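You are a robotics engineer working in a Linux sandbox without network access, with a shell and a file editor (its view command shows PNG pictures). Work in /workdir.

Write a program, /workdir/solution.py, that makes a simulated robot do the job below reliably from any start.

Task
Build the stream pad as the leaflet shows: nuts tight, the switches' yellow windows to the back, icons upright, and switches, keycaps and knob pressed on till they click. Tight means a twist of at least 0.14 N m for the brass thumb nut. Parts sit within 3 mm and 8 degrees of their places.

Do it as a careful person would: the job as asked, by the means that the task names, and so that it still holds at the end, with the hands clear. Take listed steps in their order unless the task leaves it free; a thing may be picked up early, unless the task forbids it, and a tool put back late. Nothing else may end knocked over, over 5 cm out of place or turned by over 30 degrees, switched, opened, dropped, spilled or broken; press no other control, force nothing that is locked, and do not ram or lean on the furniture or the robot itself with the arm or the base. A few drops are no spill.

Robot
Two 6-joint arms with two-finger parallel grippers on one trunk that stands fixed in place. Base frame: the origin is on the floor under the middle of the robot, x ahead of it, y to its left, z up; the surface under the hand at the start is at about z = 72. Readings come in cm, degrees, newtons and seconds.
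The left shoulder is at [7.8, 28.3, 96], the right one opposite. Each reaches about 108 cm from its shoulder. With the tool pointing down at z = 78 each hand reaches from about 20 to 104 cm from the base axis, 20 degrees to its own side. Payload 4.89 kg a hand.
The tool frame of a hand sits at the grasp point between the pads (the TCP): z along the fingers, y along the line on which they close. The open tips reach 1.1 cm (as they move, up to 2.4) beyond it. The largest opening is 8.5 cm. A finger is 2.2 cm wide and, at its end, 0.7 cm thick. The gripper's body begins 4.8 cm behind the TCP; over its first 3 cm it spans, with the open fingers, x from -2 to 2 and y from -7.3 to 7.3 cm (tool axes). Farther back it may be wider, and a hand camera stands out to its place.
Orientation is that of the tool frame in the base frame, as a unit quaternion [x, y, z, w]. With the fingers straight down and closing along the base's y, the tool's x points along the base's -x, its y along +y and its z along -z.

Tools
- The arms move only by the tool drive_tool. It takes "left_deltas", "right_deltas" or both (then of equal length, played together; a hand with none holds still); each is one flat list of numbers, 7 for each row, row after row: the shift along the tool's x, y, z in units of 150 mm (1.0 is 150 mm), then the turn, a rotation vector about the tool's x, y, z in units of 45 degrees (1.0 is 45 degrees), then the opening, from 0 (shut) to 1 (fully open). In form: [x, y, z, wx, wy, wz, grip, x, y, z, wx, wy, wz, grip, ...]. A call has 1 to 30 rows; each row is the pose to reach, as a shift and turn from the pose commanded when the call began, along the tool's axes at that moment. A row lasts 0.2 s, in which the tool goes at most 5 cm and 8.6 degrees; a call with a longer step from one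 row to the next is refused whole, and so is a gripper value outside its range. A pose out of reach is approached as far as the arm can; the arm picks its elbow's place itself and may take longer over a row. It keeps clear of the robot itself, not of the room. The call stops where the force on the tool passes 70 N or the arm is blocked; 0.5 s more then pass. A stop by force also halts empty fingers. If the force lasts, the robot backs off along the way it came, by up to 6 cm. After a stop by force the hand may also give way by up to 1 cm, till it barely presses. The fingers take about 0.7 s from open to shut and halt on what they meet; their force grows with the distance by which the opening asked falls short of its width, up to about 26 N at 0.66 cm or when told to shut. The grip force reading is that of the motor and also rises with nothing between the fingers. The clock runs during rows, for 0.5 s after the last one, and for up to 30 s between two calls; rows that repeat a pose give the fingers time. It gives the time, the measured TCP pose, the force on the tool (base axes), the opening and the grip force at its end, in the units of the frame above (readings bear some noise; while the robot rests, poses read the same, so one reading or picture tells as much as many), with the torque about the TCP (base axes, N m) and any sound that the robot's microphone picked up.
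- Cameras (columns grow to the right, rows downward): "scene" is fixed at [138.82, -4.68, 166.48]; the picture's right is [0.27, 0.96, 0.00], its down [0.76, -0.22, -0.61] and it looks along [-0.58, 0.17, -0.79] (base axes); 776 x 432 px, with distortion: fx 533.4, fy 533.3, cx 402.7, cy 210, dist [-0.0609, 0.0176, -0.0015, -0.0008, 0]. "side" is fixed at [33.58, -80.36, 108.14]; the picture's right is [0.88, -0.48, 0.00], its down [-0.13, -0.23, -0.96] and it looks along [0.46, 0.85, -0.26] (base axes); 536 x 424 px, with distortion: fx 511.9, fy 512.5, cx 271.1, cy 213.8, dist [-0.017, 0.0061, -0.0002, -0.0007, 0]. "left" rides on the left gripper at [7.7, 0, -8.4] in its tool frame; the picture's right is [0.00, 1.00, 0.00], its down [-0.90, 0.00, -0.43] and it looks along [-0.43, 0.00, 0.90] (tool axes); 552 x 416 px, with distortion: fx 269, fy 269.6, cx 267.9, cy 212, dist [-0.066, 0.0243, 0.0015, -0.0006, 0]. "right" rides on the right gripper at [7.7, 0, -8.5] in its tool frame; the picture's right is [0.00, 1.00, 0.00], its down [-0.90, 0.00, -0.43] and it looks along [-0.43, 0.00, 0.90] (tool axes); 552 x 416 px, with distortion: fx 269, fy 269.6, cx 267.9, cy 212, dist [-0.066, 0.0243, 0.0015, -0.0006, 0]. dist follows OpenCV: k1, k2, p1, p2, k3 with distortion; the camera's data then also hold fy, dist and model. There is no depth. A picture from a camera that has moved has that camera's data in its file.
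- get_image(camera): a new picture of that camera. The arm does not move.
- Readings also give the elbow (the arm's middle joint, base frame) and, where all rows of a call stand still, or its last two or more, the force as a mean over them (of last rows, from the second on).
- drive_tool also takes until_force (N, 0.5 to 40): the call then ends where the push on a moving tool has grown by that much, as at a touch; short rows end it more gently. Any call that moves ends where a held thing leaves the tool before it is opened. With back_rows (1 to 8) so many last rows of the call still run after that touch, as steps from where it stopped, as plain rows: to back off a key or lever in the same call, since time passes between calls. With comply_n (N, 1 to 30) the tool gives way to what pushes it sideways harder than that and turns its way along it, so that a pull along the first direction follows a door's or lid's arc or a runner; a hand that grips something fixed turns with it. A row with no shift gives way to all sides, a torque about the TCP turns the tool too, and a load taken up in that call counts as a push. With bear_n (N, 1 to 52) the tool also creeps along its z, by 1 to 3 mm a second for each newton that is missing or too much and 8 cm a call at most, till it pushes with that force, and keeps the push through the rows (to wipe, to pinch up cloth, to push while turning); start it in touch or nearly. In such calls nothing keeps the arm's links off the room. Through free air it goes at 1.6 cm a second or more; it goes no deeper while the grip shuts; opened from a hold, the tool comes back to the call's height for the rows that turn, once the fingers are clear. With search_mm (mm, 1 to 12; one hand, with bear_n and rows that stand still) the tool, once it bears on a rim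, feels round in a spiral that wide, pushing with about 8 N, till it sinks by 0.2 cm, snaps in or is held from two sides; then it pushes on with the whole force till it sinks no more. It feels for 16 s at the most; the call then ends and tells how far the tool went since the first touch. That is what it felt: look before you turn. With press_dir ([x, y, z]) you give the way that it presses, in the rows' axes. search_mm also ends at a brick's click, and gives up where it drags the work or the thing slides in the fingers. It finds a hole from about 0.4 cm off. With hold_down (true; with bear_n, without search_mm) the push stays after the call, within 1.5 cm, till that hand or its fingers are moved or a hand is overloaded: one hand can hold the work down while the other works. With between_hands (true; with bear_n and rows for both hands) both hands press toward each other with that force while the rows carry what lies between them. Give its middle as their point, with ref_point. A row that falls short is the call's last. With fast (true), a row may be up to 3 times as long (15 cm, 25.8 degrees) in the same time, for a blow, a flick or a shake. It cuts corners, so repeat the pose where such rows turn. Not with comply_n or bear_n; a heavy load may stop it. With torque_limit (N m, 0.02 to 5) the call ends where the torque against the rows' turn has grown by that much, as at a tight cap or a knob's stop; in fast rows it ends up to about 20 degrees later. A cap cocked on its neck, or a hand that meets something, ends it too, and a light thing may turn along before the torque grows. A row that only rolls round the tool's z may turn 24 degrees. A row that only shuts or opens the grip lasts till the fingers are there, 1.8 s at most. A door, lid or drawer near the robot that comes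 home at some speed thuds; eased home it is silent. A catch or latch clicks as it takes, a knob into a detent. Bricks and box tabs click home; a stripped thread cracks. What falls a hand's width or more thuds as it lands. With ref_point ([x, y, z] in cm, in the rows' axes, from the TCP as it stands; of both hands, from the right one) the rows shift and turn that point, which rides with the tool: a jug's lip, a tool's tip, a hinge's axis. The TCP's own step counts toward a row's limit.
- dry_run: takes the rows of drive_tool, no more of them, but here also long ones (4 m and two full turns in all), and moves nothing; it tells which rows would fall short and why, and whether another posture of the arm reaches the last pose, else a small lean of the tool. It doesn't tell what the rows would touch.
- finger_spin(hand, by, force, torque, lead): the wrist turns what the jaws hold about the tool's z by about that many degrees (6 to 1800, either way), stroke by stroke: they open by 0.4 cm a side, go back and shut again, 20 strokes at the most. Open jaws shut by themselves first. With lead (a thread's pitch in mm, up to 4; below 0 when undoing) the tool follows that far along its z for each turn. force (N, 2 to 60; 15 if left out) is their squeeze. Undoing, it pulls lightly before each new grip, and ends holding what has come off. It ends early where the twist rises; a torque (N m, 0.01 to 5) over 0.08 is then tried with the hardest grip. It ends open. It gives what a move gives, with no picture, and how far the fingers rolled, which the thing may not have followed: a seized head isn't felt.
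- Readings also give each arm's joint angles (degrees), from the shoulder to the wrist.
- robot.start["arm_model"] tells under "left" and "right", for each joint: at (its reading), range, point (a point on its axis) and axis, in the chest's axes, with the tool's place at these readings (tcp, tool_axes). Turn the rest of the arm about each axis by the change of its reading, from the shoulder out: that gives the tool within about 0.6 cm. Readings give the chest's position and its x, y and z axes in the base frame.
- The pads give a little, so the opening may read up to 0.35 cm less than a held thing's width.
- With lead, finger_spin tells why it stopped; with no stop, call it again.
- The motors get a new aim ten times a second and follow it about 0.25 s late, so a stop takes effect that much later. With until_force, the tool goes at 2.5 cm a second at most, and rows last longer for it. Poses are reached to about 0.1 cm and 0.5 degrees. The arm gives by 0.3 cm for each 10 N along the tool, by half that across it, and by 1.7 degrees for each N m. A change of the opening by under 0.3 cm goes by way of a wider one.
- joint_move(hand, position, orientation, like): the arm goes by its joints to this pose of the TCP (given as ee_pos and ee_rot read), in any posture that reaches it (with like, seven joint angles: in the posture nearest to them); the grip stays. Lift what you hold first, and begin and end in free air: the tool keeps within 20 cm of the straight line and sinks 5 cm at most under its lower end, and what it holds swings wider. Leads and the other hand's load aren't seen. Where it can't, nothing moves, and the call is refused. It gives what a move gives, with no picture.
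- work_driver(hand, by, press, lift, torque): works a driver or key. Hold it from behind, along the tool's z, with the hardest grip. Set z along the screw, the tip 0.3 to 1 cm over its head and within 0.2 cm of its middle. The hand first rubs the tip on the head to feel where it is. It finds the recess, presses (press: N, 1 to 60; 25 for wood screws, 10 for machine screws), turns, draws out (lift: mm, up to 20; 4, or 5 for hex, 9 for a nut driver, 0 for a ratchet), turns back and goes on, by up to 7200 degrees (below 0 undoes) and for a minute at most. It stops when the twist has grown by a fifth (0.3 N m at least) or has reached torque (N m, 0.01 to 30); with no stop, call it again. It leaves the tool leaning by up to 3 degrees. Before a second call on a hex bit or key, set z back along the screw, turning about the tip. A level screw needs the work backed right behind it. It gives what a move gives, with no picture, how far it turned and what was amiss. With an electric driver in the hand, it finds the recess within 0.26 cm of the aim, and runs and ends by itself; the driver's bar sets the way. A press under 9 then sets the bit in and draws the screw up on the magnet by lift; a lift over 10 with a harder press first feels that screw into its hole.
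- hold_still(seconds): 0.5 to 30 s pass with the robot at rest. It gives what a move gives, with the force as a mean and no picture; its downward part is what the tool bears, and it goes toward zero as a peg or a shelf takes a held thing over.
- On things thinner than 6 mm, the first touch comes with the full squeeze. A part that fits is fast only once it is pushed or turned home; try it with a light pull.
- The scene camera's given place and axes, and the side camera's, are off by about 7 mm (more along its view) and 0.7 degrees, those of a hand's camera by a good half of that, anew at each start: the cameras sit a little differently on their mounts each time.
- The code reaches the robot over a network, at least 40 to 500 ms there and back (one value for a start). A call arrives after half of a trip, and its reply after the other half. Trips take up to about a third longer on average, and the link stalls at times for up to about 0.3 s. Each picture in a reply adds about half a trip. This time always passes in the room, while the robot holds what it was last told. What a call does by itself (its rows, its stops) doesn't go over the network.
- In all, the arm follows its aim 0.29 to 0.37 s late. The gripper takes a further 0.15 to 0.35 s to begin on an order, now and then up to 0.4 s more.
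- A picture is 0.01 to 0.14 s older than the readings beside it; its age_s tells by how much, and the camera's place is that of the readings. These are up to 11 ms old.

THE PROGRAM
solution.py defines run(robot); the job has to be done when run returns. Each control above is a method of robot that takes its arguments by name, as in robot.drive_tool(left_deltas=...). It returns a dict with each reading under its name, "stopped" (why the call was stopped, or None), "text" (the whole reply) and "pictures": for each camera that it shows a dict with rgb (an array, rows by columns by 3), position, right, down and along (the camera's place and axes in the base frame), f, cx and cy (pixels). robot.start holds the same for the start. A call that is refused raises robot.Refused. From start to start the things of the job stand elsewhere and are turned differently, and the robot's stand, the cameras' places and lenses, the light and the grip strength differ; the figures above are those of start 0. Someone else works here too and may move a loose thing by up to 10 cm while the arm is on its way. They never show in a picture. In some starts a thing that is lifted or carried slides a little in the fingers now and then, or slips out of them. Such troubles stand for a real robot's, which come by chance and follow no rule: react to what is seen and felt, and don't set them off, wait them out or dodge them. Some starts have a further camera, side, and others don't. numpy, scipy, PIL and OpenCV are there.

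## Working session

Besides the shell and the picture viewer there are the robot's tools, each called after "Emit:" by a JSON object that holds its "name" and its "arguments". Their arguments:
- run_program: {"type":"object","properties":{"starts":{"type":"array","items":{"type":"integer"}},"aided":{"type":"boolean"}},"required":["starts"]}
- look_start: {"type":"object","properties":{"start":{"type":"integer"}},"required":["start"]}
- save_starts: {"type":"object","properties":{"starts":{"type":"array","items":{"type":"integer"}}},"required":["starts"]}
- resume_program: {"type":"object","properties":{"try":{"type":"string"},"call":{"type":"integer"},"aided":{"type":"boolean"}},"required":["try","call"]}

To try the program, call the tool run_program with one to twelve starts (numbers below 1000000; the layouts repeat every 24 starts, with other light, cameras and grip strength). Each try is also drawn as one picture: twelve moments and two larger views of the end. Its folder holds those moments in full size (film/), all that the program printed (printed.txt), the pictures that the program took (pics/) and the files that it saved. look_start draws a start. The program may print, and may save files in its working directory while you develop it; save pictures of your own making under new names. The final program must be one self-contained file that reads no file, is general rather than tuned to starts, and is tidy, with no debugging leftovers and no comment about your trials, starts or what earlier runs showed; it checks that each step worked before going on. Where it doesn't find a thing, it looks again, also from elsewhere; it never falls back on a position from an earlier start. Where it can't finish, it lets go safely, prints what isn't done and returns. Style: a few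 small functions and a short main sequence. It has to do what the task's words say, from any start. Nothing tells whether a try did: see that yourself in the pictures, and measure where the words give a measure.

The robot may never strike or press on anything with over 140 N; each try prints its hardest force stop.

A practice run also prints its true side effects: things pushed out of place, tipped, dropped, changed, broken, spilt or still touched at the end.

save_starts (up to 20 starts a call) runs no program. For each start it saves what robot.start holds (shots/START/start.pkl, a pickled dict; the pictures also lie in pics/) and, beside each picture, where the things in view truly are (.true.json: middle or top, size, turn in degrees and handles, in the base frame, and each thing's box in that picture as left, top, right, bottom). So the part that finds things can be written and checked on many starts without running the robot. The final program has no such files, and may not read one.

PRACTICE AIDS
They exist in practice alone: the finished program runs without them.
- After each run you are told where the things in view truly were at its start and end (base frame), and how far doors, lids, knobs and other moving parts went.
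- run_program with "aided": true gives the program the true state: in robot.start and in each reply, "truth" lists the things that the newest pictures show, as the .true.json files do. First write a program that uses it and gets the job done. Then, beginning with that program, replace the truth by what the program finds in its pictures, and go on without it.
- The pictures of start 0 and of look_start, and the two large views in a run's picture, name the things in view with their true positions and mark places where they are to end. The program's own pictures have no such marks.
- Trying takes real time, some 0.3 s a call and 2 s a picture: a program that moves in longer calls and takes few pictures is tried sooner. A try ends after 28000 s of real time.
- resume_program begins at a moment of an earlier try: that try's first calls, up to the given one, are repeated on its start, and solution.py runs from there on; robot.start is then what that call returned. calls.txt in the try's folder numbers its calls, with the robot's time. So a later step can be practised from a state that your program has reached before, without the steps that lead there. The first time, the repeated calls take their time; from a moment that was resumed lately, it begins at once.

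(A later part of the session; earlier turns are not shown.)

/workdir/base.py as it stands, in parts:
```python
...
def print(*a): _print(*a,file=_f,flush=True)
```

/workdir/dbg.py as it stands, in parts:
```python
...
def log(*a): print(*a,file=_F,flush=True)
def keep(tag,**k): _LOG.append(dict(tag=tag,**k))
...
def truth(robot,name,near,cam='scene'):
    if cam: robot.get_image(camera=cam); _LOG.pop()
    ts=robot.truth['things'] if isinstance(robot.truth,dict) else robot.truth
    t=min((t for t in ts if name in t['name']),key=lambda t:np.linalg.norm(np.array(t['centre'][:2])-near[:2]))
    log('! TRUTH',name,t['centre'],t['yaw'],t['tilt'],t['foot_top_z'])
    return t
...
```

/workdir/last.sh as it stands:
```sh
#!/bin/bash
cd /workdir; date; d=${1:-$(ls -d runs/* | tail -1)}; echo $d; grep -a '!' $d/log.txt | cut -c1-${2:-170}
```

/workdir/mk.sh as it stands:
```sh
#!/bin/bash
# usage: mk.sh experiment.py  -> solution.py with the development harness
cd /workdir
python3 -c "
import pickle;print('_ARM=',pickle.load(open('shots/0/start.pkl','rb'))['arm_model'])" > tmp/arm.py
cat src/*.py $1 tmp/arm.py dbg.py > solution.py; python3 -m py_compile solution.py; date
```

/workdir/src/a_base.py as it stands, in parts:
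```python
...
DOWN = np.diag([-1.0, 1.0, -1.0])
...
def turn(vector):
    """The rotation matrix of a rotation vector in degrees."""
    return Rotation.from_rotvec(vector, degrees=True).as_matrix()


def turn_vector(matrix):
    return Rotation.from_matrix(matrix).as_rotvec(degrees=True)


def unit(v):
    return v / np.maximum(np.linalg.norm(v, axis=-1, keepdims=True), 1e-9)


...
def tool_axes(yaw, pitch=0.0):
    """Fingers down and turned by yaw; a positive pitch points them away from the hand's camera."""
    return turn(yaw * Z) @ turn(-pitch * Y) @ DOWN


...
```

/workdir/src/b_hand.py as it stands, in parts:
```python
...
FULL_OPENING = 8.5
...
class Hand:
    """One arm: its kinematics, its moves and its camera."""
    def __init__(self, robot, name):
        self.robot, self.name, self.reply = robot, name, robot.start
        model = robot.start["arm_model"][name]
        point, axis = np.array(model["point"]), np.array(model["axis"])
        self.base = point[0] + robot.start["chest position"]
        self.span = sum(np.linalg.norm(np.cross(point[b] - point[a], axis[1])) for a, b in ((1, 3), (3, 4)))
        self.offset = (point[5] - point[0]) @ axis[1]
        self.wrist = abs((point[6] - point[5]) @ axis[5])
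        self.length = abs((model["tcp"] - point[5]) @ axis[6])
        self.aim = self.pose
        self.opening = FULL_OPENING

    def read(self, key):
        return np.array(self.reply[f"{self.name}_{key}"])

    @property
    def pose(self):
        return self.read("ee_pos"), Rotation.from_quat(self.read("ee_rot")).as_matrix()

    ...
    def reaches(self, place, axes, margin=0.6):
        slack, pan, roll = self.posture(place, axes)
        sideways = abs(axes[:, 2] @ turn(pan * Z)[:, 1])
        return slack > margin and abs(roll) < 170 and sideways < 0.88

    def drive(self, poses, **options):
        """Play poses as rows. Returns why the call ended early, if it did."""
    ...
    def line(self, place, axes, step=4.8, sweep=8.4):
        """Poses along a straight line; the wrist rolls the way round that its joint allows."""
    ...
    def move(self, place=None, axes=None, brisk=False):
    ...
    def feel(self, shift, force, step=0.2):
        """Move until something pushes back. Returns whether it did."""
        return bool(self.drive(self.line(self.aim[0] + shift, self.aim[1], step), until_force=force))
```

```bash
cd /workdir && ./last.sh
```

```text
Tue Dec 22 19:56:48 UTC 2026
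runs/012_start0
2 ! r t324  [75.18  5.22 79.04] F [-0.9 -0.6  9.7] w 2.22  heard: pop
3 ! r t324  [75.03  5.15 78.72] F [1.2 0.6 7.2] w 2.35 
4 ! r t325  [75.06  5.14 78.71] F [0.1 1.2 5.5] w 2.26 
5 ! r t326  [75.01  5.12 78.7 ] F [0.2 0.8 5.5] w 2.26 
6 ! r t328  [74.96  5.06 78.68] F [-1.4  1.4  5.2] w 1.57 
9 ! r t331  [74.93  5.03 78.83] F [ 2.1  3.  -1.8] w 1.57 
! TRUTH keycap [74.9, 5.0, 76.5] -90.0 1 [76.0, 77.0]
16 ! r t338 {'until_force': 3} [75.02  5.07 78.81] F [-0.8  0.7  0.3] w 1.57 STOP
17 ! r t340  [75.    5.08 78.89] F [-1.6 -0.3  1.5] w 2.16 
20 ! r t343  [77.43  5.06 78.84] F [ 2.1 -0.1  2.2] w 2.18 
22 ! r t345  [77.2   5.09 78.84] F [-3.  -0.8  4.3] w 1.2 
23 ! r t346  [77.21  5.1  78.83] F [-4.8 -2.1  1.8] w 1.2 
24 ! r t348  [77.19  5.11 78.85] F [-3.3 -2.2 -0.3] w 1.16 
25 ! r t349  [77.24  5.13 78.89] F [-3.2 -3.9 -1.3] w 1.16 
! TRUTH keycap [76.9, 5.1, 76.3] -90.0 60 [75.3, 77.3]
27 ! r t350  [77.36  5.16 79.88] F [ 0.3 -0.6 -1. ] w 1.1 
31 ! r t355 {'until_force': 3} [77.57  4.95 79.07] F [-0.5 -0.1  0.7] w 1.1 STOP
! OFF [0.1, 0]
37 ! r t362 {'until_force': 3} [77.42  5.1  79.08] F [0.4 0.7 1.2] w 1.08 STOP
! TRUTH keycap [77.2, 5.1, 76.3] -90.0 67 [75.3, 77.4]
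39 ! r t370 {'bear_n': 10, 'search_mm': 3} [77.29  4.85 79.03] F [-0.3 -0.3  1.5] w 1.03 STOP the right tool went since the first touch: [-0.16, -0.22, 0.01] stopped in r
! TRUTH keycap [77.1, 5.0, 76.2] -90.0 76 [75.2, 77.2]
! OFF [0, 0.1]
49 ! r t380 {'until_force': 3} [77.37  5.17 79.04] F [ 0.3 -0.8  1.3] w 1.03 STOP
! TRUTH keycap [77.2, 5.2, 76.2] -90.0 75 [75.2, 77.2]
51 ! r t398 {'bear_n': 10, 'search_mm': 3} [77.45  5.09 79.04] F [5.8 1.2 8.7] w 0.97  the right tool went since the first touch: [0.07, -0.1, 0.01]
! TRUTH keycap [77.3, 5.1, 76.1] -90.0 81 [75.1, 77.1]
53 ! r t399  [77.34  5.06 79.04] F [3.5 0.5 5.2] w 0.97 
54 ! r t400  [77.21  5.06 79.02] F [1.4 0.2 2.7] w 0.97 
! OFF [0.15, 0]
61 ! r t408 {'until_force': 3} [77.66  5.05 79.05] F [-0.9 -0.6  0.9] w 0.97 STOP
! TRUTH keycap [77.5, 5.1, 76.1] -91.0 79 [75.2, 77.1]
63 ! r t416 {'bear_n': 10, 'search_mm': 3} [78.01  5.13 79.06] F [ 0.1 -0.1  0.7] w 0.97 STOP the right tool went since the first touch: [0.37, 0.09, 0.03] stopped in row
! TRUTH keycap [77.8, 5.2, 76.1] -90.0 79 [75.1, 77.1]
! OFF [0, 0.15]
73 ! r t426 {'until_force': 3} [77.5   5.33 79.05] F [-0.9 -0.1  0.4] w 0.97 STOP
! TRUTH keycap [77.3, 5.4, 76.1] -90.0 80 [75.1, 77.1]
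75 ! r t444 {'bear_n': 10, 'search_mm': 3} [77.67  5.6  79.07] F [-4.7  1.9  9.2] w 0.97  the right tool went since the first touch: [0.18, 0.27, 0.01]
! TRUTH keycap [77.6, 5.6, 76.1] -91.0 82 [75.1, 77.1]
77 ! r t445  [77.72  5.56 79.06] F [-1.7  1.6  4. ] w 0.97 
! OFF [0.22, 0]
85 ! r t454 {'until_force': 3} [77.67  5.11 79.06] F [0.2 0.7 0.4] w 0.97 STOP
! TRUTH keycap [77.6, 5.1, 76.1] -90.0 82 [75.1, 77.1]
87 ! r t464 {'bear_n': 10, 'search_mm': 3} [78.09  5.66 79.18] F [ 0.7 -1.2  1.3] w 0.97 STOP the right tool went since the first touch: [0.4, 0.55, 0.1] stopped in row 3
! TRUTH keycap [77.9, 5.7, 76.2] -90.0 76 [75.1, 77.2]
89 ! r t465  [78.05  5.69 79.04] F [-0.7  0.1 -0.1] w 2.2 
91 ! r t469  [ 94.38 -30.52  77.91] F [ 0.3 -0.1  0.7] w 2.6 
96 ! r t474  [ 94.15 -30.53  76.  ] F [0.6 0.4 0. ] w 1.42 
! OFF [0.08, 0] 0
101 ! r t482 {'until_force': 3} [77.43  0.43 78.23] F [-0.7  0.   2. ] w 1.42 STOP
! TRUTH swap switch [77.4, 0.4, 75.9] -90.0 1 [75.1, 76.7]
103 ! r t486 {'bear_n': 10, 'search_mm': 3} [77.34  0.05 77.78] F [ 0.2 -0.2  1.2] w 1.42 STOP the right tool went since the first touch: [-0.09, -0.33, -0.42] heard: sna
! TRUTH swap switch [77.4, 0.1, 75.5] -90.0 1 [74.7, 76.3]
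105 ! r t488  [77.34  0.06 77.78] F [ 0.3 -2.6 -3.9] w 1.42 
106 ! r t489  [77.33  0.09 77.89] F [-0.4  0.6 -6.6] w 1.42 
107 ! r t490  [77.35  0.08 78.19] F [ 0.5 -1.  -7.2] w 1.42 
108 ! r t491  [77.38  0.07 78.41] F [ 0.   1.3 -7. ] w 1.42 
109 ! r t493  [77.25 -0.   78.69] F [ 0.4 -1.2 -7.5] w 1.42 
110 ! r t494  [77.33  0.13 79.19] F [-0.3  0.8 -7.5] w 1.42 
111 ! r t495  [77.36  0.09 79.42] F [-0.9  0.  -7.3] w 1.42 
112 ! r t496  [77.36  0.1  79.7 ] F [ 0.1  0.3 -6.7] w 1.42 
113 ! r t497  [77.36  0.11 78.79] F [ 1.6 -2.6 -5. ] w 1.37 
! OFF [0, 0.08] 0
114 ! r t498  [77.42  0.3  78.74] F [ 0.5 -2.2 -4.9] w 1.37 
115 ! r t499  [77.32  0.3  78.84] F [ 0.3 -1.2 -7. ] w 1.37 
116 ! r t500  [77.43  0.38 78.81] F [ 1.  -2.3 -4.7] w 1.37 
117 ! r t501  [77.42  0.38 78.8 ] F [-1.  -1.7 -6.4] w 1.37 
118 ! r t503 {'until_force': 3} [77.44  0.32 78.65] F [ 0.6 -1.3 -6.1] w 1.37 STOP
! TRUTH swap switch [77.5, 0.3, 76.1] -90.0 8 [75.2, 77.0]
120 ! r t508 {'bear_n': 10, 'search_mm': 3} [77.8   0.34 78.29] F [-0.9 -2.3 -4.3] w 0.4 STOP the right tool went since the first touch: [0.35, -0.06, -0.29] stopped in r
! TRUTH swap switch [77.8, 0.4, 75.5] -90.0 0 [74.7, 76.3]
122 ! r t509  [77.84  0.4  78.55] F [-0.3  0.3 -7.5] w 0.4 
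123 ! r t510  [77.86  0.4  78.81] F [-0.3  1.1 -7.7] w 0.4 
124 ! r t511  [77.86  0.41 79.01] F [-0.7  0.8 -7.3] w 0.4 
125 ! r t512  [77.86  0.41 79.25] F [-0.1  0.1 -8. ] w 0.4 
126 ! r t514  [77.97  0.38 79.55] F [-0.5 -0.3 -7.7] w 0.4 
127 ! r t515  [77.93  0.44 80.25] F [-1.   0.3  0.1] w 0.0 STOP stopped in row 2 (right hand): the held thing left the tool; the commanded pose is now the measured one
! OFF [0.15, 0] 0
131 ! r t519 {'until_force': 3} [77.53  0.32 78.63] F [-0.6 -0.3  0.4] w 0.0 STOP
! TRUTH swap switch [78.2, 0.1, 75.5] -88.0 0 [74.7, 76.2]
133 ! r t537 {'bear_n': 10, 'search_mm': 3} [77.33  0.62 78.57] F [-1.6 -4.   9.6] w 0.0  the right tool went since the first touch: [-0.19, 0.32, -0.03]
! TRUTH swap switch [78.3, 0.1, 75.5] -88.0 1 [74.7, 76.2]
135 ! r t538  [77.32  0.66 78.59] F [-0.1 -2.4  4.2] w 0.0 
138 ! r t542  [77.29  0.51 78.61] F [0.6 1.6 3.8] w 0.0 
! OFF [0, -0.15] 0
139 ! r t542  [77.32  0.42 78.6 ] F [-0.6  3.   5.2] w 0.0 
143 ! r t547 {'until_force': 3} [77.4   0.09 78.62] F [-0.6  0.5 -0.6] w 0.0 STOP
! TRUTH swap switch [78.3, 0.1, 75.5] -88.0 0 [74.7, 76.2]
145 ! r t564 {'bear_n': 10, 'search_mm': 3} [77.22 -0.2  78.6 ] F [3.7 0.3 8.1] w 0.0  the right tool went since the first touch: [-0.17, -0.32, -0.02]
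! TRUTH swap switch [78.2, 0.1, 75.5] -88.0 0 [74.7, 76.2]
147 ! r t566  [77.21 -0.19 78.62] F [ 3.  -1.1  4.7] w 0.0 
148 ! r t567  [77.06 -0.17 78.62] F [ 2.4 -0.3  3. ] w 0.0 
150 ! r t569  [77.3   0.18 78.61] F [-1.7 -3.5  7.6] w 0.0 
! OFF [0, 0] 5
151 ! r t570  [77.31  0.13 78.59] F [ 0.6 -2.5  8.4] w 0.0 
152 ! r t571  [77.33  0.3  78.61] F [-1.9 -2.2  4.9] w 0.0 
155 ! r t574 {'until_force': 3} [77.34  0.33 78.63] F [-0.6  0.7  0.6] w 0.0 STOP
! TRUTH swap switch [78.2, 0.1, 75.5] -88.0 0 [74.7, 76.2]
157 ! r t592 {'bear_n': 10, 'search_mm': 3} [77.09  0.64 78.57] F [-0.3 -3.9  7.2] w 0.0  the right tool went since the first touch: [-0.26, 0.31, -0.05]
! TRUTH swap switch [78.2, 0.2, 75.5] -88.0 1 [74.7, 76.2]
162 ! r t596  [77.25  0.54 78.61] F [-3.7  2.5  6.4] w 0.0 
! OFF [0.25, 0.1] 0
163 ! r t598  [77.51  0.5  78.62] F [-2.7  1.3  5.3] w 0.0 
164 ! r t598  [77.66  0.41 78.6 ] F [-1.3  2.   4.6] w 0.0 
167 ! r t602 {'until_force': 3} [77.69  0.39 78.63] F [-0.4  0.2  0.6] w 0.0 STOP
! TRUTH swap switch [78.2, 0.1, 75.5] -88.0 0 [74.7, 76.2]
169 ! r t619 {'bear_n': 10, 'search_mm': 3} [77.43  0.65 78.6 ] F [-0.4 -4.3  6.9] w 0.0  the right tool went since the first touch: [-0.24, 0.25, -0.02]
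! TRUTH swap switch [78.2, 0.2, 75.5] -88.0 1 [74.7, 76.2]
171 ! r t621  [77.45  0.68 78.62] F [-1.1 -3.6  4. ] w 0.0 
174 ! r t624  [77.36  0.55 78.6 ] F [-1.9  3.   6.7] w 0.0 
175 ! r t625  [77.35  0.57 78.59] F [-2.6  2.2  5.9] w 0.0 
176 ! r t626  [77.49  0.26 78.61] F [-0.8  1.5  3.4] w 0.0 
179 ! r t629 {'until_force': 3} [77.37  0.27 78.62] F [-0.3  0.3  0.8] w 0.0 STOP
180 ! r t631  [77.37  0.27 78.62] F [-0.1  0.5  0.7] w 2.01 
182 ! r t633  [ 92.61 -21.37  78.12] F [1.  0.  0.1] w 3.21 
187 ! r t639  [ 92.79 -20.71  75.97] F [-0.2  0.3  0.6] w 1.87 
196 ! r t649 {'until_force': 3} [77.31 -2.21 79.3 ] F [-0.6 -0.7 -0.3] w 1.87 STOP
197 ! r t650  [77.32 -2.2  79.28] F [-1.4 -0.4  5.2] w 1.87 
198 ! r t652  [77.36 -2.16 79.27] F [-1.7 -1.6 11.3] w 1.87 
199 ! r t653  [77.39 -2.13 79.26] F [-2.4 -0.8 16.3] w 1.87 
200 ! r t654  [77.44 -2.09 79.21] F [-3.   0.8 20.7] w 1.87 
201 ! r t657  [77.41 -2.09 79.36] F [-1.8 -0.3  1.2] w 2.65 
! wall 1223 cpu 1
```

```bash
cd /workdir && cat > e2.py <<'E'
def run(robot):
    R=Hand(robot,'right'); Lh=Hand(robot,'left')
    def rec(tag):
        e=R.pose[0]-R.aim[0]; er=turn_vector(R.pose[1]@R.aim[1].T)
        keep(tag,aim=R.aim,pose=R.pose,j=R.read('joint angles'),t=R.reply['t'])
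        log('!',tag,'t%.1f'%R.reply['t'],R.aim[0],'err mm',np.round(e*10,1),'rot',er)
    R.opening=1.5; R.move([77,0,86],tool_axes(0),True); rec('arrive')
    for i in range(2): R.drive([R.aim]); rec('still')
    R.drive([R.aim]*8); rec('still8')
    R.move([77,0,83]); rec('down3')
    for i in range(4): R.move(R.aim[0]-.2*Z); rec('down.2')
    for i in range(3): R.move(R.aim[0]+.2*Z); rec('up.2')
    for i in range(4): R.move(R.aim[0]+.05*X); rec('x+')
    for i in range(4): R.move(R.aim[0]-.05*X); rec('x-')
    for i in range(4): R.move(R.aim[0]+.05*Y); rec('y+')
    for i in range(4): R.move(R.aim[0]-.05*Y); rec('y-')
    for i in range(3):
        R.feel(-1.*Z,5); rec('feel1'); R.move(R.aim[0]+Z); rec('up1')
    for i in range(3):
        R.drive(R.line(R.aim[0]-Z,R.aim[1],.08)); rec('slow1'); R.move(R.aim[0]+Z); rec('up1')
E
./mk.sh e2.py
```

```text
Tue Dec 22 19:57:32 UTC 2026
```

Emit:
{"name": "run_program", "arguments": {"starts": [0,1,2,3]}}

```text
start 0: the program ran to its end; ended at 52 s after 40 calls; force stops 0; side effects: none; picture: runs/013_start0/film.png
truly, at the start (base frame, cm): pad circuit board middle [71.7, 29.5, 74.8], turned -90.0 degrees; plate foam middle [80.7, 29.5, 74.1], turned -90.0 degrees; switch plate middle [89.7, 29.5, 74.0], turned -90.0 degrees; brass thumb nut middle [96.5, 13.2, 73.6], turned 162.0 degrees; brass thumb nut middle [89.1, 18.5, 73.6], turned 162.0 degrees; hot swap switch middle [88.7, -38.3, 72.8], turned 12.0 degrees; hot swap switch middle [94.2, -30.5, 73.7], turned -167.0 degrees; hot swap switch middle [80.5, -24.8, 73.7], turned 144.0 degrees; hot swap switch middle [93.0, -10.4, 73.7], turned 143.0 degrees; hot swap switch middle [63.6, -28.3, 72.8], turned 163.0 degrees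; hot swap switch middle [94.4, 2.8, 73.7], turned 178.0 degrees; hot swap switch middle [98.9, -19.0, 72.8], turned -23.0 degrees; red icon keycap middle [71.1, -34.2, 73.4], turned 67.0 degrees; orange icon keycap middle [102.2, 10.9, 72.5], turned 179.0 degrees; yellow icon keycap middle [66.8, 6.3, 73.4], turned 79.0 degrees; green icon keycap middle [79.2, -17.9, 73.4], turned 143.0 degrees
truly, at the end (base frame, cm): pad circuit board middle [71.7, 29.5, 74.8], turned -90.0 degrees; plate foam middle [80.7, 29.5, 74.1], turned -90.0 degrees; switch plate middle [89.7, 29.5, 74.0], turned -90.0 degrees; brass thumb nut middle [96.5, 13.2, 73.6], turned 162.0 degrees; brass thumb nut middle [89.1, 18.5, 73.6], turned 162.0 degrees; hot swap switch middle [88.7, -38.3, 72.8], turned 12.0 degrees; hot swap switch middle [94.2, -30.5, 73.7], turned -167.0 degrees; hot swap switch middle [80.5, -24.8, 73.7], turned 144.0 degrees; hot swap switch middle [93.0, -10.4, 73.7], turned 143.0 degrees; hot swap switch middle [63.6, -28.3, 72.8], turned 163.0 degrees; hot swap switch middle [94.4, 2.8, 73.7], turned 178.0 degrees; hot swap switch middle [98.9, -19.0, 72.8], turned -23.0 degrees; red icon keycap middle [71.1, -34.2, 73.4], turned 67.0 degrees; orange icon keycap middle [102.2, 10.9, 72.5], turned 179.0 degrees; yellow icon keycap middle [66.8, 6.3, 73.4], turned 79.0 degrees; green icon keycap middle [79.2, -17.9, 73.4], turned 143.0 degrees

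start 1: the program ran to its end; ended at 52 s after 40 calls; force stops 0; side effects: none; picture: runs/013_start1/film.png
truly, at the start (base frame, cm): pad circuit board middle [71.7, 39.5, 74.8], turned -90.0 degrees; plate foam middle [80.7, 39.5, 74.1], turned -90.0 degrees; switch plate middle [89.7, 39.5, 74.0], turned -90.0 degrees; brass thumb nut middle [82.8, 13.1, 73.6], turned 82.0 degrees; brass thumb nut middle [66.0, 23.3, 73.6], turned 135.0 degrees; hot swap switch middle [79.0, 0.2, 73.7], turned -13.0 degrees; hot swap switch middle [87.7, 7.1, 73.7], turned -98.0 degrees; hot swap switch middle [95.6, -1.1, 73.7], turned -159.0 degrees; hot swap switch middle [72.6, -22.2, 73.7], turned -2.0 degrees; hot swap switch middle [69.5, 7.8, 73.7], turned -140.0 degrees; hot swap switch middle [75.8, -17.4, 73.7], turned 146.0 degrees; hot swap switch middle [95.2, 7.5, 73.7], turned 137.0 degrees; red icon keycap middle [83.6, 20.1, 73.4], turned -151.0 degrees; orange icon keycap middle [94.4, -5.8, 73.4], turned -34.0 degrees; yellow icon keycap middle [58.9, -9.0, 72.5], turned 43.0 degrees; green icon keycap middle [66.4, 3.7, 73.4], turned 125.0 degrees
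truly, at the end (base frame, cm): pad circuit board middle [71.7, 39.5, 74.8], turned -90.0 degrees; plate foam middle [80.7, 39.5, 74.1], turned -90.0 degrees; switch plate middle [89.7, 39.5, 74.0], turned -90.0 degrees; brass thumb nut middle [82.8, 13.1, 73.6], turned 82.0 degrees; brass thumb nut middle [66.0, 23.3, 73.6], turned 135.0 degrees; hot swap switch middle [79.0, 0.2, 73.7], turned -13.0 degrees; hot swap switch middle [87.7, 7.1, 73.7], turned -98.0 degrees; hot swap switch middle [95.6, -1.1, 73.7], turned -159.0 degrees; hot swap switch middle [72.6, -22.2, 73.7], turned -2.0 degrees; hot swap switch middle [69.5, 7.8, 73.7], turned -140.0 degrees; hot swap switch middle [75.8, -17.4, 73.7], turned 146.0 degrees; hot swap switch middle [95.2, 7.5, 73.7], turned 137.0 degrees; red icon keycap middle [83.6, 20.1, 73.4], turned -151.0 degrees; orange icon keycap middle [94.4, -5.8, 73.4], turned -34.0 degrees; yellow icon keycap middle [58.9, -9.0, 72.5], turned 43.0 degrees; green icon keycap middle [66.4, 3.7, 73.4], turned 125.0 degrees

start 2: the program ran to its end; ended at 55 s after 40 calls; force stops 0; side effects: none; picture: runs/013_start2/film.png
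truly, at the start (base frame, cm): pad circuit board middle [71.7, 29.5, 74.8], turned -90.0 degrees; plate foam middle [80.7, 29.5, 74.1], turned -90.0 degrees; switch plate middle [89.7, 29.5, 74.0], turned -90.0 degrees; brass thumb nut middle [86.5, -3.7, 73.6], turned -36.0 degrees; brass thumb nut middle [81.1, 15.0, 73.6], turned 19.0 degrees; hot swap switch middle [69.9, -13.8, 73.7], turned -178.0 degrees; hot swap switch middle [93.4, -29.4, 73.7], turned 95.0 degrees; hot swap switch middle [70.9, -28.7, 73.7], turned 58.0 degrees; hot swap switch middle [91.9, -18.3, 73.7], turned -104.0 degrees; hot swap switch middle [91.2, 4.3, 73.7], turned 11.0 degrees; hot swap switch middle [78.8, -31.8, 73.7], turned -107.0 degrees; hot swap switch middle [85.1, -40.1, 72.8], turned -114.0 degrees; red icon keycap middle [76.2, -9.7, 73.4], turned 6.0 degrees; orange icon keycap middle [81.5, -15.1, 73.4], turned -54.0 degrees; yellow icon keycap middle [74.0, -16.9, 73.4], turned -115.0 degrees; green icon keycap middle [78.5, -22.5, 73.4], turned 93.0 degrees
truly, at the end (base frame, cm): pad circuit board middle [71.7, 29.5, 74.8], turned -90.0 degrees; plate foam middle [80.7, 29.5, 74.1], turned -90.0 degrees; switch plate middle [89.7, 29.5, 74.0], turned -90.0 degrees; brass thumb nut middle [86.5, -3.7, 73.6], turned -36.0 degrees; brass thumb nut middle [81.1, 15.0, 73.6], turned 19.0 degrees; hot swap switch middle [69.9, -13.8, 73.7], turned -178.0 degrees; hot swap switch middle [93.4, -29.4, 73.7], turned 95.0 degrees; hot swap switch middle [70.9, -28.7, 73.7], turned 58.0 degrees; hot swap switch middle [91.9, -18.3, 73.7], turned -104.0 degrees; hot swap switch middle [91.2, 4.3, 73.7], turned 11.0 degrees; hot swap switch middle [78.8, -31.8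, 73.7], turned -107.0 degrees; hot swap switch middle [85.1, -40.1, 72.8], turned -114.0 degrees; red icon keycap middle [76.2, -9.7, 73.4], turned 6.0 degrees; orange icon keycap middle [81.5, -15.1, 73.4], turned -54.0 degrees; yellow icon keycap middle [74.0, -16.9, 73.4], turned -115.0 degrees; green icon keycap middle [78.5, -22.5, 73.4], turned 93.0 degrees

start 3: the program ran to its end; ended at 57 s after 40 calls; force stops 0; side effects: none; picture: runs/013_start3/film.png
truly, at the start (base frame, cm): pad circuit board middle [76.7, 24.5, 74.8], turned -90.0 degrees; plate foam middle [85.7, 24.5, 74.1], turned -90.0 degrees; switch plate middle [94.7, 24.5, 74.0], turned -90.0 degrees; brass thumb nut middle [64.4, -2.5, 72.7], turned -149.0 degrees; brass thumb nut middle [94.0, -14.8, 73.6], turned -38.0 degrees; hot swap switch middle [84.9, -43.7, 72.8], turned -99.0 degrees; hot swap switch middle [66.4, -12.3, 72.7], turned 42.0 degrees; hot swap switch middle [89.4, -8.7, 73.7], turned 51.0 degrees; hot swap switch middle [72.8, -25.5, 73.7], turned 124.0 degrees; hot swap switch middle [70.3, -3.7, 73.7], turned 17.0 degrees; hot swap switch middle [100.7, -17.8, 73.7], turned -58.0 degrees; hot swap switch middle [75.4, -29.0, 73.7], turned -23.0 degrees; red icon keycap middle [68.5, -22.7, 72.9], turned 112.0 degrees; orange icon keycap middle [86.3, -16.3, 73.4], turned -45.0 degrees; yellow icon keycap middle [100.8, -35.4, 73.4], turned -22.0 degrees; green icon keycap middle [76.1, -38.8, 73.4], turned 60.0 degrees
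truly, at the end (base frame, cm): pad circuit board middle [76.7, 24.5, 74.8], turned -90.0 degrees; plate foam middle [85.7, 24.5, 74.1], turned -90.0 degrees; switch plate middle [94.7, 24.5, 74.0], turned -90.0 degrees; brass thumb nut middle [64.4, -2.5, 72.7], turned -149.0 degrees; brass thumb nut middle [94.0, -14.8, 73.6], turned -38.0 degrees; hot swap switch middle [84.9, -43.7, 72.8], turned -99.0 degrees; hot swap switch middle [66.4, -12.3, 72.7], turned 42.0 degrees; hot swap switch middle [89.4, -8.7, 73.7], turned 51.0 degrees; hot swap switch middle [72.8, -25.5, 73.7], turned 124.0 degrees; hot swap switch middle [70.3, -3.7, 73.7], turned 17.0 degrees; hot swap switch middle [100.7, -17.8, 73.7], turned -58.0 degrees; hot swap switch middle [75.4, -29.0, 73.7], turned -23.0 degrees; red icon keycap middle [68.5, -22.7, 72.9], turned 112.0 degrees; orange icon keycap middle [86.3, -16.3, 73.4], turned -45.0 degrees; yellow icon keycap middle [100.8, -35.4, 73.4], turned -22.0 degrees; green icon keycap middle [76.1, -38.8, 73.4], turned 60.0 degrees
```

```bash
cd /workdir; ls runs | tail -4; ./last.sh runs/013_start0; ./last.sh runs/014_start1 | cut -c1-110| tail -42; tail -qn1 runs/01[3-6]*/log.txt
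```

```text
013_start0
013_start1
013_start2
013_start3
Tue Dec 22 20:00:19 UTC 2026
runs/013_start0
! arrive t1.9 [77.  0. 86.] err mm [0.7 1.3 0.1] rot [-0.23  0.34 -0.  ]
! still t2.9 [77.  0. 86.] err mm [1.6 0.7 1.2] rot [-0.    0.23 -0.11]
! still t3.8 [77.  0. 86.] err mm [1.6 0.6 1.2] rot [-0.    0.23 -0.11]
! still8 t6.2 [77.  0. 86.] err mm [1.6 0.6 1.2] rot [-0.    0.23 -0.11]
! down3 t7.2 [77.  0. 83.] err mm [1.  1.4 1.3] rot [-0.    0.23 -0.  ]
! down.2 t8.2 [77.   0.  82.8] err mm [0.8 1.7 0.5] rot [-0.    0.23 -0.  ]
! down.2 t9.1 [77.   0.  82.6] err mm [0.7 0.7 0.7] rot [-0.    0.23 -0.  ]
! down.2 t10.1 [77.   0.  82.4] err mm [0.5 0.6 0.5] rot [-0.    0.23 -0.  ]
! down.2 t11.1 [77.   0.  82.2] err mm [0.5 0.6 0.4] rot [-0.    0.23 -0.  ]
! up.2 t12.1 [77.   0.  82.4] err mm [0.7 0.5 0.5] rot [-0.    0.23 -0.  ]
! up.2 t13.0 [77.   0.  82.6] err mm [0.6 0.5 0.5] rot [-0.    0.23 -0.  ]
! up.2 t14.0 [77.   0.  82.8] err mm [0.5 0.5 0.5] rot [-0.    0.23 -0.  ]
! x+ t15.0 [77.05  0.   82.8 ] err mm [0.  0.5 0.5] rot [-0.    0.23 -0.  ]
! x+ t16.0 [77.1  0.  82.8] err mm [0.6 0.5 0.5] rot [-0.    0.23 -0.  ]
! x+ t16.9 [77.15  0.   82.8 ] err mm [0.  0.6 0.5] rot [-0.    0.23 -0.  ]
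! x+ t17.9 [77.2  0.  82.8] err mm [-0.5  0.6  0.5] rot [-0.    0.23 -0.  ]
! x- t18.9 [77.15  0.   82.8 ] err mm [ 0.   0.3 -0.4] rot [-0.    0.23 -0.  ]
! x- t19.9 [77.1  0.  82.8] err mm [ 0.5  0.3 -0.1] rot [-0.    0.23 -0.  ]
! x- t20.8 [77.05  0.   82.8 ] err mm [ 0.   0.7 -0.1] rot [-0.    0.23 -0.  ]
! x- t21.8 [77.   0.  82.8] err mm [ 0.4 -0.4 -0.1] rot [-0.    0.23 -0.  ]
! y+ t22.8 [77.    0.05 82.8 ] err mm [0.5 0.2 0.1] rot [-0.    0.23 -0.  ]
! y+ t23.8 [77.   0.1 82.8] err mm [ 0.5 -0.3  0.1] rot [-0.    0.23 -0.  ]
! y+ t24.7 [77.    0.15 82.8 ] err mm [ 0.8  0.2 -0.1] rot [-0.    0.23 -0.  ]
! y+ t25.7 [77.   0.2 82.8] err mm [ 0.8 -0.3  0. ] rot [0.   0.23 0.  ]
! y- t26.7 [77.    0.15 82.8 ] err mm [ 0.8  0.2 -0.1] rot [-0.    0.23 -0.  ]
! y- t27.7 [77.   0.1 82.8] err mm [ 0.8  0.7 -0.1] rot [-0.    0.23 -0.  ]
! y- t28.6 [77.    0.05 82.8 ] err mm [ 0.7 -0.  -0.1] rot [-0.    0.23 -0.  ]
! y- t29.6 [77.   0.  82.8] err mm [ 0.6  0.6 -0.2] rot [-0.    0.23 -0.  ]
29 ! r t32 {'until_force': 5} [76.99  0.08 81.78] F [ 0.2  0.4 -0.1] w 1.53 
! feel1 t31.6 [77.   0.  81.8] err mm [-0.1  0.8 -0.2] rot [-0.    0.23 -0.  ]
! up1 t32.6 [77.   0.  82.8] err mm [-0.4  1.   0.2] rot [-0.    0.23 -0.  ]
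31 ! r t34 {'until_force': 5} [77.    0.02 81.78] F [ 0.   0.9 -0.7] w 1.53 
! feel1 t34.5 [77.   0.  81.8] err mm [ 0.   0.2 -0.2] rot [-0.    0.23 -0.  ]
! up1 t35.5 [77.   0.  82.8] err mm [ 0.7  0.6 -0.5] rot [-0.    0.23 -0.  ]
33 ! r t38 {'until_force': 5} [77.02  0.09 81.74] F [ 0.  -0.4 -0.6] w 1.53 
! feel1 t37.5 [77.   0.  81.8] err mm [ 0.2  0.9 -0.6] rot [-0.    0.23 -0.  ]
! up1 t38.5 [77.   0.  82.8] err mm [-0.1 -0.   0. ] rot [-0.    0.23 -0.  ]
! slow1 t41.8 [77.   0.  81.8] err mm [ 0.3 -0.   0.4] rot [-0.    0.23 -0.  ]
! up1 t42.8 [77.   0.  82.8] err mm [ 1.2 -0.2  0.9] rot [-0.    0.23 -0.  ]
! slow1 t46.2 [77.   0.  81.8] err mm [0.5 0.3 0.6] rot [-0.    0.23 -0.  ]
! up1 t47.2 [77.   0.  82.8] err mm [ 1.3 -0.2  0.2] rot [-0.    0.23 -0.  ]
! slow1 t50.5 [77.   0.  81.8] err mm [-0.2  0.6 -0.4] rot [-0.    0.23 -0.  ]
! up1 t51.5 [77.   0.  82.8] err mm [ 0.8 -0.   0.1] rot [-0.    0.23 -0.  ]
! wall 49 cpu 0
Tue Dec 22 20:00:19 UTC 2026
runs/014_start1
! wall 49 cpu 0
! wall 50 cpu 1
! wall 50 cpu 0
! wall 51 cpu 0grep: runs/014_start1/log.txt: No such file or directory
```

```bash
cd /workdir && for d in runs/013*; do stat -c '%y %n' $d/log.txt $d/film.png $d/calls.txt; done; python3 - <<'E'
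import pickle,numpy as np
np.set_printoptions(suppress=True,precision=2,linewidth=200)
for s in (0,1,2,3):
    L=pickle.load(open(f'runs/013_start{s}/log.pkl','rb'))
    e=np.array([(l['pose'][0]-l['aim'][0])*10 for l in L[3:]])
    print(s,'mean',e.mean(0),'sd',e.std(0),'max',np.abs(e-e.mean(0)).max(0))
    print('  y',np.array([l['pose'][0][1] for l in L[19:28]]),'x',np.array([l['pose'][0][0] for l in L[11:20]]))
E
```

```text
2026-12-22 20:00:06.739967299 +0000 runs/013_start0/log.txt
1970-01-01 00:00:00.000000000 +0000 runs/013_start0/film.png
1970-01-01 00:00:00.000000000 +0000 runs/013_start0/calls.txt
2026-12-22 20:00:04.560369928 +0000 runs/013_start1/log.txt
1970-01-01 00:00:00.000000000 +0000 runs/013_start1/film.png
1970-01-01 00:00:00.000000000 +0000 runs/013_start1/calls.txt
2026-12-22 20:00:06.104985339 +0000 runs/013_start2/log.txt
1970-01-01 00:00:00.000000000 +0000 runs/013_start2/film.png
1970-01-01 00:00:00.000000000 +0000 runs/013_start2/calls.txt
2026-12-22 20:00:09.252831082 +0000 runs/013_start3/log.txt
1970-01-01 00:00:00.000000000 +0000 runs/013_start3/film.png
1970-01-01 00:00:00.000000000 +0000 runs/013_start3/calls.txt
0 mean [0.48 0.42 0.2 ] sd [0.46 0.44 0.44] max [1.12 1.28 1.1 ]
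  y [-0.04  0.07  0.07  0.17  0.17  0.17  0.17  0.05  0.06] x [77.05 77.05 77.16 77.15 77.15 77.15 77.15 77.05 77.04]
1 mean [0.01 0.06 0.29] sd [0.72 0.88 0.66] max [2.01 2.86 1.81]
  y [0.05 0.05 0.16 0.18 0.18 0.18 0.09 0.1  0.04] x [77.04 77.04 77.04 77.15 77.28 77.19 77.2  77.2  77.07]
2 mean [0.22 0.48 0.  ] sd [0.46 0.47 0.28] max [1.22 1.02 0.6 ]
  y [0.04 0.13 0.13 0.13 0.25 0.13 0.13 0.05 0.04] x [77.01 77.11 77.11 77.22 77.22 77.22 77.22 77.1  77.02]
3 mean [0.1  0.04 0.07] sd [0.4  0.46 0.34] max [0.9  1.16 0.77]
  y [0.02 0.01 0.17 0.16 0.17 0.16 0.1  0.11 0.11] x [76.99 77.07 77.17 77.16 77.24 77.16 77.15 77.02 76.95]
```

View /workdir/runs/012_start0/film.png

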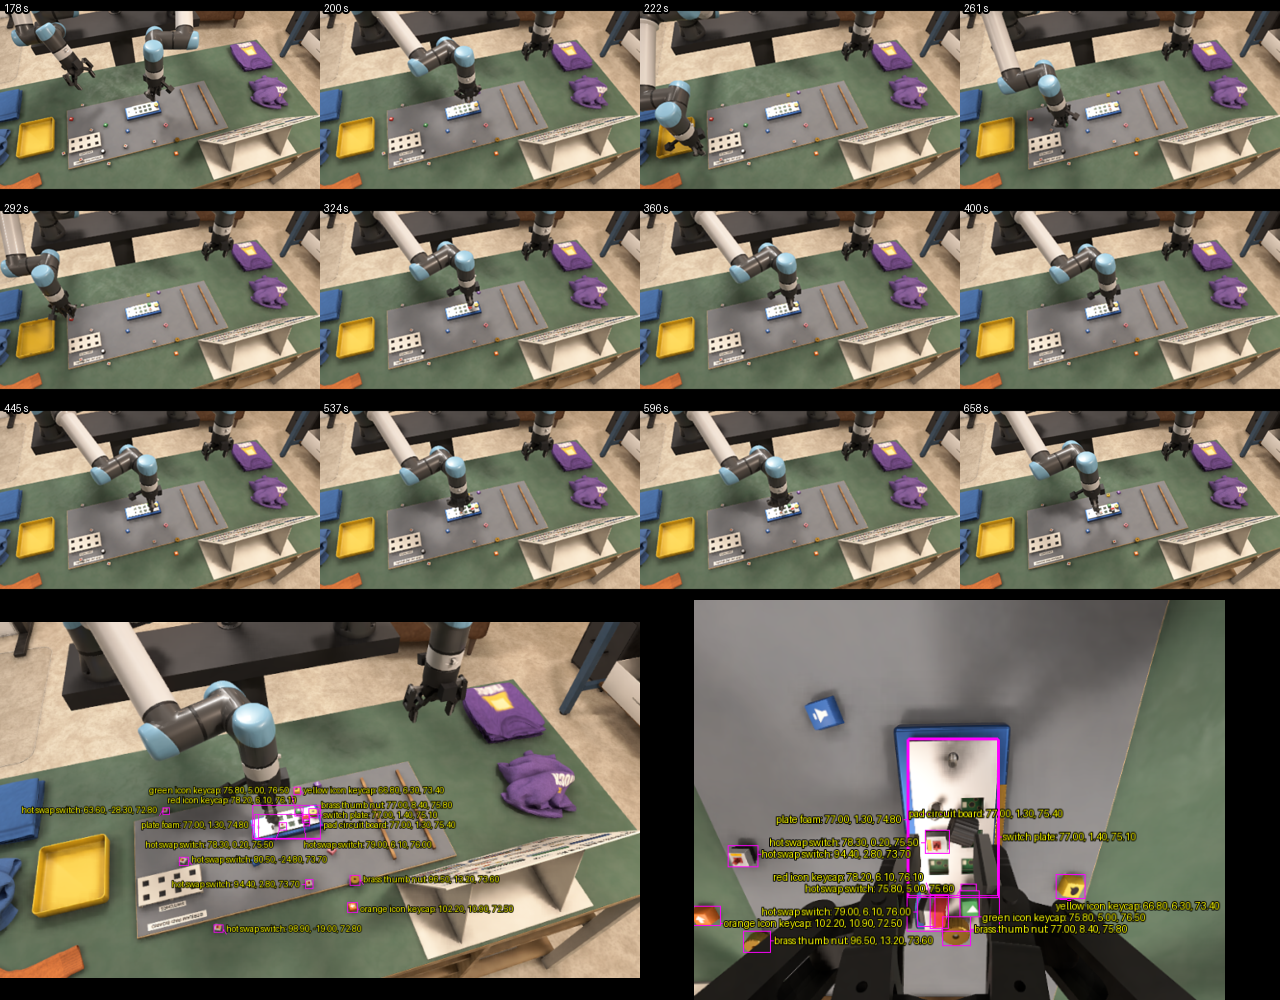

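```bash
cd /workdir && cat vis.py tools.py | head -120; python3 - <<'E'
import pickle,numpy as np,json,glob
L=pickle.load(open('runs/004_start0/log.pkl','rb'))
l=[x for x in L if 'pic' in x][0]
print({k:v for k,v in l['pic'].items() if k!='rgb'})
s=pickle.load(open('shots/0/start.pkl','rb'));print(s['arm_model']['left']['range'])
for i in range(24):
    t=json.load(open(glob.glob(f'shots/{i}/pics/*scene*.true.json')[0])); t=t['things'] if isinstance(t,dict) else t
    p=[x for x in t if 'circuit' in x['name']]
    print(i,p[0]['centre'][:2] if p else None,end='; ')
E
```

```text
import numpy as np, cv2, pickle
from scipy.spatial.transform import Rotation as Rot
from scipy.optimize import least_squares
from scipy.ndimage import map_coordinates
np.set_printoptions(suppress=True,precision=3,linewidth=200)
class V:
    def __init__(s,pic):
        s.pic=pic; s.rgb=pic['rgb']; s.p=np.array(pic['position'],float)
        s.R=Rot.from_matrix(np.c_[pic['right'],pic['down'],pic['along']]).as_matrix()
        s.f=np.array([pic['f'],pic.get('fy',pic['f'])]); s.c=np.array([pic['cx'],pic['cy']]); s.d=np.array(pic.get('dist',np.zeros(5)))
        s.m=np.zeros(6)
    def pose(s,m=None):
        m=s.m if m is None else m
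        return s.p+s.R@m[:3], s.R@Rot.from_rotvec(m[3:]).as_matrix()
    def proj(s,X,m=None):
        p,R=s.pose(m); q=(X-p)@R; x=q[...,0]/q[...,2]; y=q[...,1]/q[...,2]; r=np.minimum(x*x+y*y,3)
        k1,k2,p1,p2,k3=s.d; g=1+r*(k1+r*(k2+r*k3))
        return np.stack([x*g+2*p1*x*y+p2*(r+2*x*x), y*g+p1*(r+2*y*y)+2*p2*x*y],-1)*s.f+s.c
    def ray(s,uv):
        K=np.array([[s.f[0],0,s.c[0]],[0,s.f[1],s.c[1]],[0,0,1]])
        n=cv2.undistortPoints(np.array(uv,float).reshape(-1,1,2),K,s.d).reshape(-1,2)
        d=np.c_[n,np.ones(len(n))]@s.pose()[1].T
        return d/np.linalg.norm(d,axis=1,keepdims=True)
    def hit(s,uv,z):
        d=s.ray(uv); p=s.pose()[0]
        return p+d*((z-p[2])/d[:,2])[:,None]
    def ortho(s,c,hx,hy,res):
        # robot's view: +x up, +y left
        xs=c[0]+hx-(np.arange(int(2*hx/res))+.5)*res; ys=c[1]+hy-(np.arange(int(2*hy/res))+.5)*res
        X=np.stack(np.broadcast_arrays(xs[:,None],ys[None,:],c[2]),-1)
        uv=s.proj(X).astype(np.float32)
        return cv2.remap(s.rgb,uv[...,0],uv[...,1],cv2.INTER_CUBIC)
def poly(pts,step=0.25,margin=0.12):
    pts=np.array(pts,float); P=[];T=[]
    for a,b in zip(pts,np.roll(pts,-1,0)):
        l=np.linalg.norm(b-a); t=(b-a)/l
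        for u in np.linspace(margin,l-margin,max(2,int(l/step))): P.append(a+u*t); T.append(t)
    return np.array(P),np.array(T)
def rect(c,hx,hy,**k):
    return poly([[c[0]+a*hx,c[1]+b*hy,c[2]] for a,b in((1,1),(-1,1),(-1,-1),(1,-1))],**k)
def circ(c,r,n=16):
    a=np.arange(n)*2*np.pi/n
    return np.array(c)+r*np.c_[np.cos(a),np.sin(a),0*a], np.c_[-np.sin(a),np.cos(a),0*a]
def cat(L): return np.concatenate([l[0] for l in L]),np.concatenate([l[1] for l in L])
def edges(v,P,T,reach,m=None):
    uv=v.proj(P,m); t=v.proj(P+0.01*T,m)-uv; t/=np.linalg.norm(t,axis=1,keepdims=True); n=np.c_[t[:,1],-t[:,0]]
    o=np.arange(-reach-1,reach+1.01,0.25)
    S=0
    for k in(-1,0,1):
        q=(uv[:,None]+k*t[:,None]+o[None,:,None]*n[:,None]).astype(np.float32)
        S=S+cv2.remap(v.rgb.astype(np.float32),q[...,0],q[...,1],cv2.INTER_CUBIC)/3
    g=np.linalg.norm(S[:,6:]-S[:,:-6],axis=2); oo=o[3:-3]
    i=np.clip(g.argmax(1),1,g.shape[1]-2); r=np.arange(len(i)); a,b,c=g[r,i-1],g[r,i],g[r,i+1]
    off=oo[i]+0.25*np.clip(0.5*(a-c)/(a-2*b+c-1e-9),-1,1)
    ok=(b>20)&(b>=a)&(b>=c)&(uv[:,0]>4)&(uv[:,0]<v.rgb.shape[1]-5)&(uv[:,1]>4)&(uv[:,1]<v.rgb.shape[0]-5)
    return uv+off[:,None]*n,n,ok
import cv2, numpy as np, sys
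def up(path, out, box=None, k=3):
    im=cv2.imread(path)
    if box: im=im[box[1]:box[3],box[0]:box[2]]
    cv2.imwrite(out, cv2.resize(im,None,fx=k,fy=k,interpolation=cv2.INTER_CUBIC))
def sheet(paths, out, cols=3, k=1, labels=None):
    ims=[cv2.imread(p) if isinstance(p,str) else p for p in paths]
    ims=[cv2.resize(i,None,fx=k,fy=k,interpolation=cv2.INTER_CUBIC if k>1 else cv2.INTER_AREA) for i in ims]
    h=max(i.shape[0] for i in ims); w=max(i.shape[1] for i in ims)
    rows=(len(ims)+cols-1)//cols
    S=np.zeros((rows*h,cols*w,3),np.uint8)
    for n,i in enumerate(ims):
        y,x=n//cols*h,n%cols*w
        S[y:y+i.shape[0],x:x+i.shape[1]]=i
        if labels: cv2.putText(S,str(labels[n]),(x+3,y+14),cv2.FONT_HERSHEY_SIMPLEX,0.5,(0,0,0),3); cv2.putText(S,str(labels[n]),(x+3,y+14),cv2.FONT_HERSHEY_SIMPLEX,0.5,(0,255,255),1)
    cv2.imwrite(out,S)
{'position': array([71.25, 29.46, 93.75]), 'right': array([6.0e-04, 1.0e+00, 1.9e-03]), 'down': array([ 0.9026, -0.0014,  0.4305]), 'along': array([ 0.4305,  0.0015, -0.9026]), 'f': 269.0, 'cx': 267.9, 'cy': 212.0, 'fy': 269.6, 'dist': array([-0.066 ,  0.0243,  0.0015, -0.0006,  0.    ]), 'model': 'radial', 'age_s': 0.042}
[[-170.0, 170.0], [-95.0, 112.0], [0.0, 0.0], [2.0, 164.0], [-66.0, 273.0], [-170.0, 170.0], [-175.0, 175.0]]
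0 [71.7, 29.5]; 1 [71.7, 39.5]; 2 [71.7, 29.5]; 3 [76.7, 24.5]; 4 [66.7, 34.5]; 5 [66.7, 24.5]; 6 [71.7, 29.5]; 7 [66.7, 24.5]; 8 [66.7, 34.5]; 9 [71.7, 29.5]; 10 [71.7, 34.5]; 11 [71.7, 34.5]; 12 [66.7, 24.5]; 13 [71.7, 39.5]; 14 [71.7, 39.5]; 15 [76.7, 44.5]; 16 [71.7, 29.5]; 17 [71.7, 29.5]; 18 [71.7, 29.5]; 19 [66.7, 24.5]; 20 [66.7, 34.5]; 21 [71.7, 29.5]; 22 [71.7, 29.5]; 23 [71.7, 29.5]; 
```

```bash
cd /workdir && git mv 2>/dev/null; mv src/b_hand.py src/c_hand.py && cat > src/b_view.py <<'E'


# ---------------------------------------------------------------- the cameras

LENS_PLACE = np.array([7.7, 0, -8.45])
LENS_TILT = 25.5
LENS_AXES = turn(-LENS_TILT * Y) @ turn(90 * Z)


class View:
    """A picture from a hand's camera. All views of a hand share its correction of the camera's mount."""

    def __init__(self, picture, mount):
        self.rgb, self.mount = picture["rgb"], mount
        axes = np.c_[picture["right"], picture["down"], picture["along"]]
        self.given = np.array(picture["position"], float), Rotation.from_matrix(axes).as_matrix()
        self.focal = np.array([picture["f"], picture.get("fy", picture["f"])])
        self.centre = np.array([picture["cx"], picture["cy"]])
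        self.distortion = np.array(picture.get("dist", np.zeros(5)), float)

    @property
    def pose(self):
        place, axes = self.given
        return place + axes @ self.mount[:3], axes @ turn(self.mount[3:])

    def project(self, points):
        place, axes = self.pose
        local = (points - place) @ axes
        x, y = np.moveaxis(local[..., :2] / np.maximum(local[..., 2:], 0.1), -1, 0)
        k1, k2, p1, p2, k3 = self.distortion
        r = np.minimum(x * x + y * y, 3)
        gain = 1 + r * (k1 + r * (k2 + r * k3))
        bent = [x * gain + 2 * p1 * x * y + p2 * (r + 2 * x * x), y * gain + p1 * (r + 2 * y * y) + 2 * p2 * x * y]
        return np.stack(bent, -1) * self.focal + self.centre

    def colours(self, pixels):
        """The picture's colours at a grid of pixel positions; black outside it."""
        pixels = np.float32(pixels)
        return np.float32(cv2.remap(self.rgb, pixels[..., 0], pixels[..., 1], cv2.INTER_LINEAR))


def aim_camera(target, axes, distance):
    """The tool's pose with these axes at which its camera faces the target from that far."""
    return target - axes @ (LENS_PLACE + distance * LENS_AXES[:, 2]), axes
E
python3 - <<'E'
s=open('/workdir/src/c_hand.py').read()
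s=s.replace('''        self.opening = FULL_OPENING

''','''        self.opening = FULL_OPENING
        self.mount = np.zeros(6)

    def look(self):
        return View(self.robot.get_image(camera=self.name)["pictures"][self.name], self.mount)

''',1)
open('/workdir/src/c_hand.py','w').write(s)
E
cat > e3.py <<'E'
def run(robot):
    L,R=Hand(robot,'left'),Hand(robot,'right')
    T={}
    def note():
        for t in robot.truth['things'] if isinstance(robot.truth,dict) else robot.truth: T[(t['name'],*np.round(t['centre'][:2]))]=t
    robot.get_image(camera='scene'); _LOG[-1]['tag']='scene'; note()
    for h,s,ys in ((R,-1,(-16,-32,-48)),(L,1,(8,24,40))):
        for y in ys:
            h.move(*aim_camera(np.array([80,y,73.]),tool_axes(90*s,-LENS_TILT),26),brisk=True); h.look(); _LOG[-1]['tag']='survey'; note()
        h.move([62,45*s,98],DOWN,True)
    for k,t in sorted(T.items(),key=lambda a:a[0][2]):
        if 'plate' in k[0] or 'board' in k[0]: continue
        c=np.array(t['centre']); h,o=(L,R) if c[1]>0 else (R,L)
        if o.aim[0][2]<97: o.move(o.aim[0]+8*Z,brisk=True); o.move([62,45*np.sign(o.base[1]),98],DOWN,True)
        out=unit((c-h.base)*[1,1,0]); pan=np.degrees(np.arctan2(out[1],out[0]))
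        for yaw in (-50,50):
            for lean in (0,15,30,45):
                p=aim_camera(c,turn(lean*np.cross(out,Z))@tool_axes(pan+yaw),16.5)
                if h.reaches(*p): break
            else: continue
            if np.linalg.norm(h.aim[0]-p[0])>8: h.move(np.r_[h.aim[0][:2],84],brisk=True); h.move(np.r_[p[0][:2],84],p[1],True)
            h.move(*p,brisk=True); h.look(); _LOG[-1].update(tag='close',part=t)
E
./mk.sh e3.py; python3 -c "
exec(open('src/a_base.py').read()+open('src/b_view.py').read()); print(LENS_AXES.round(3))"
```

```text
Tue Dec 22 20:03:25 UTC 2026
[[ 0.    -0.903 -0.431]
 [ 1.     0.     0.   ]
 [ 0.    -0.431  0.903]]
```

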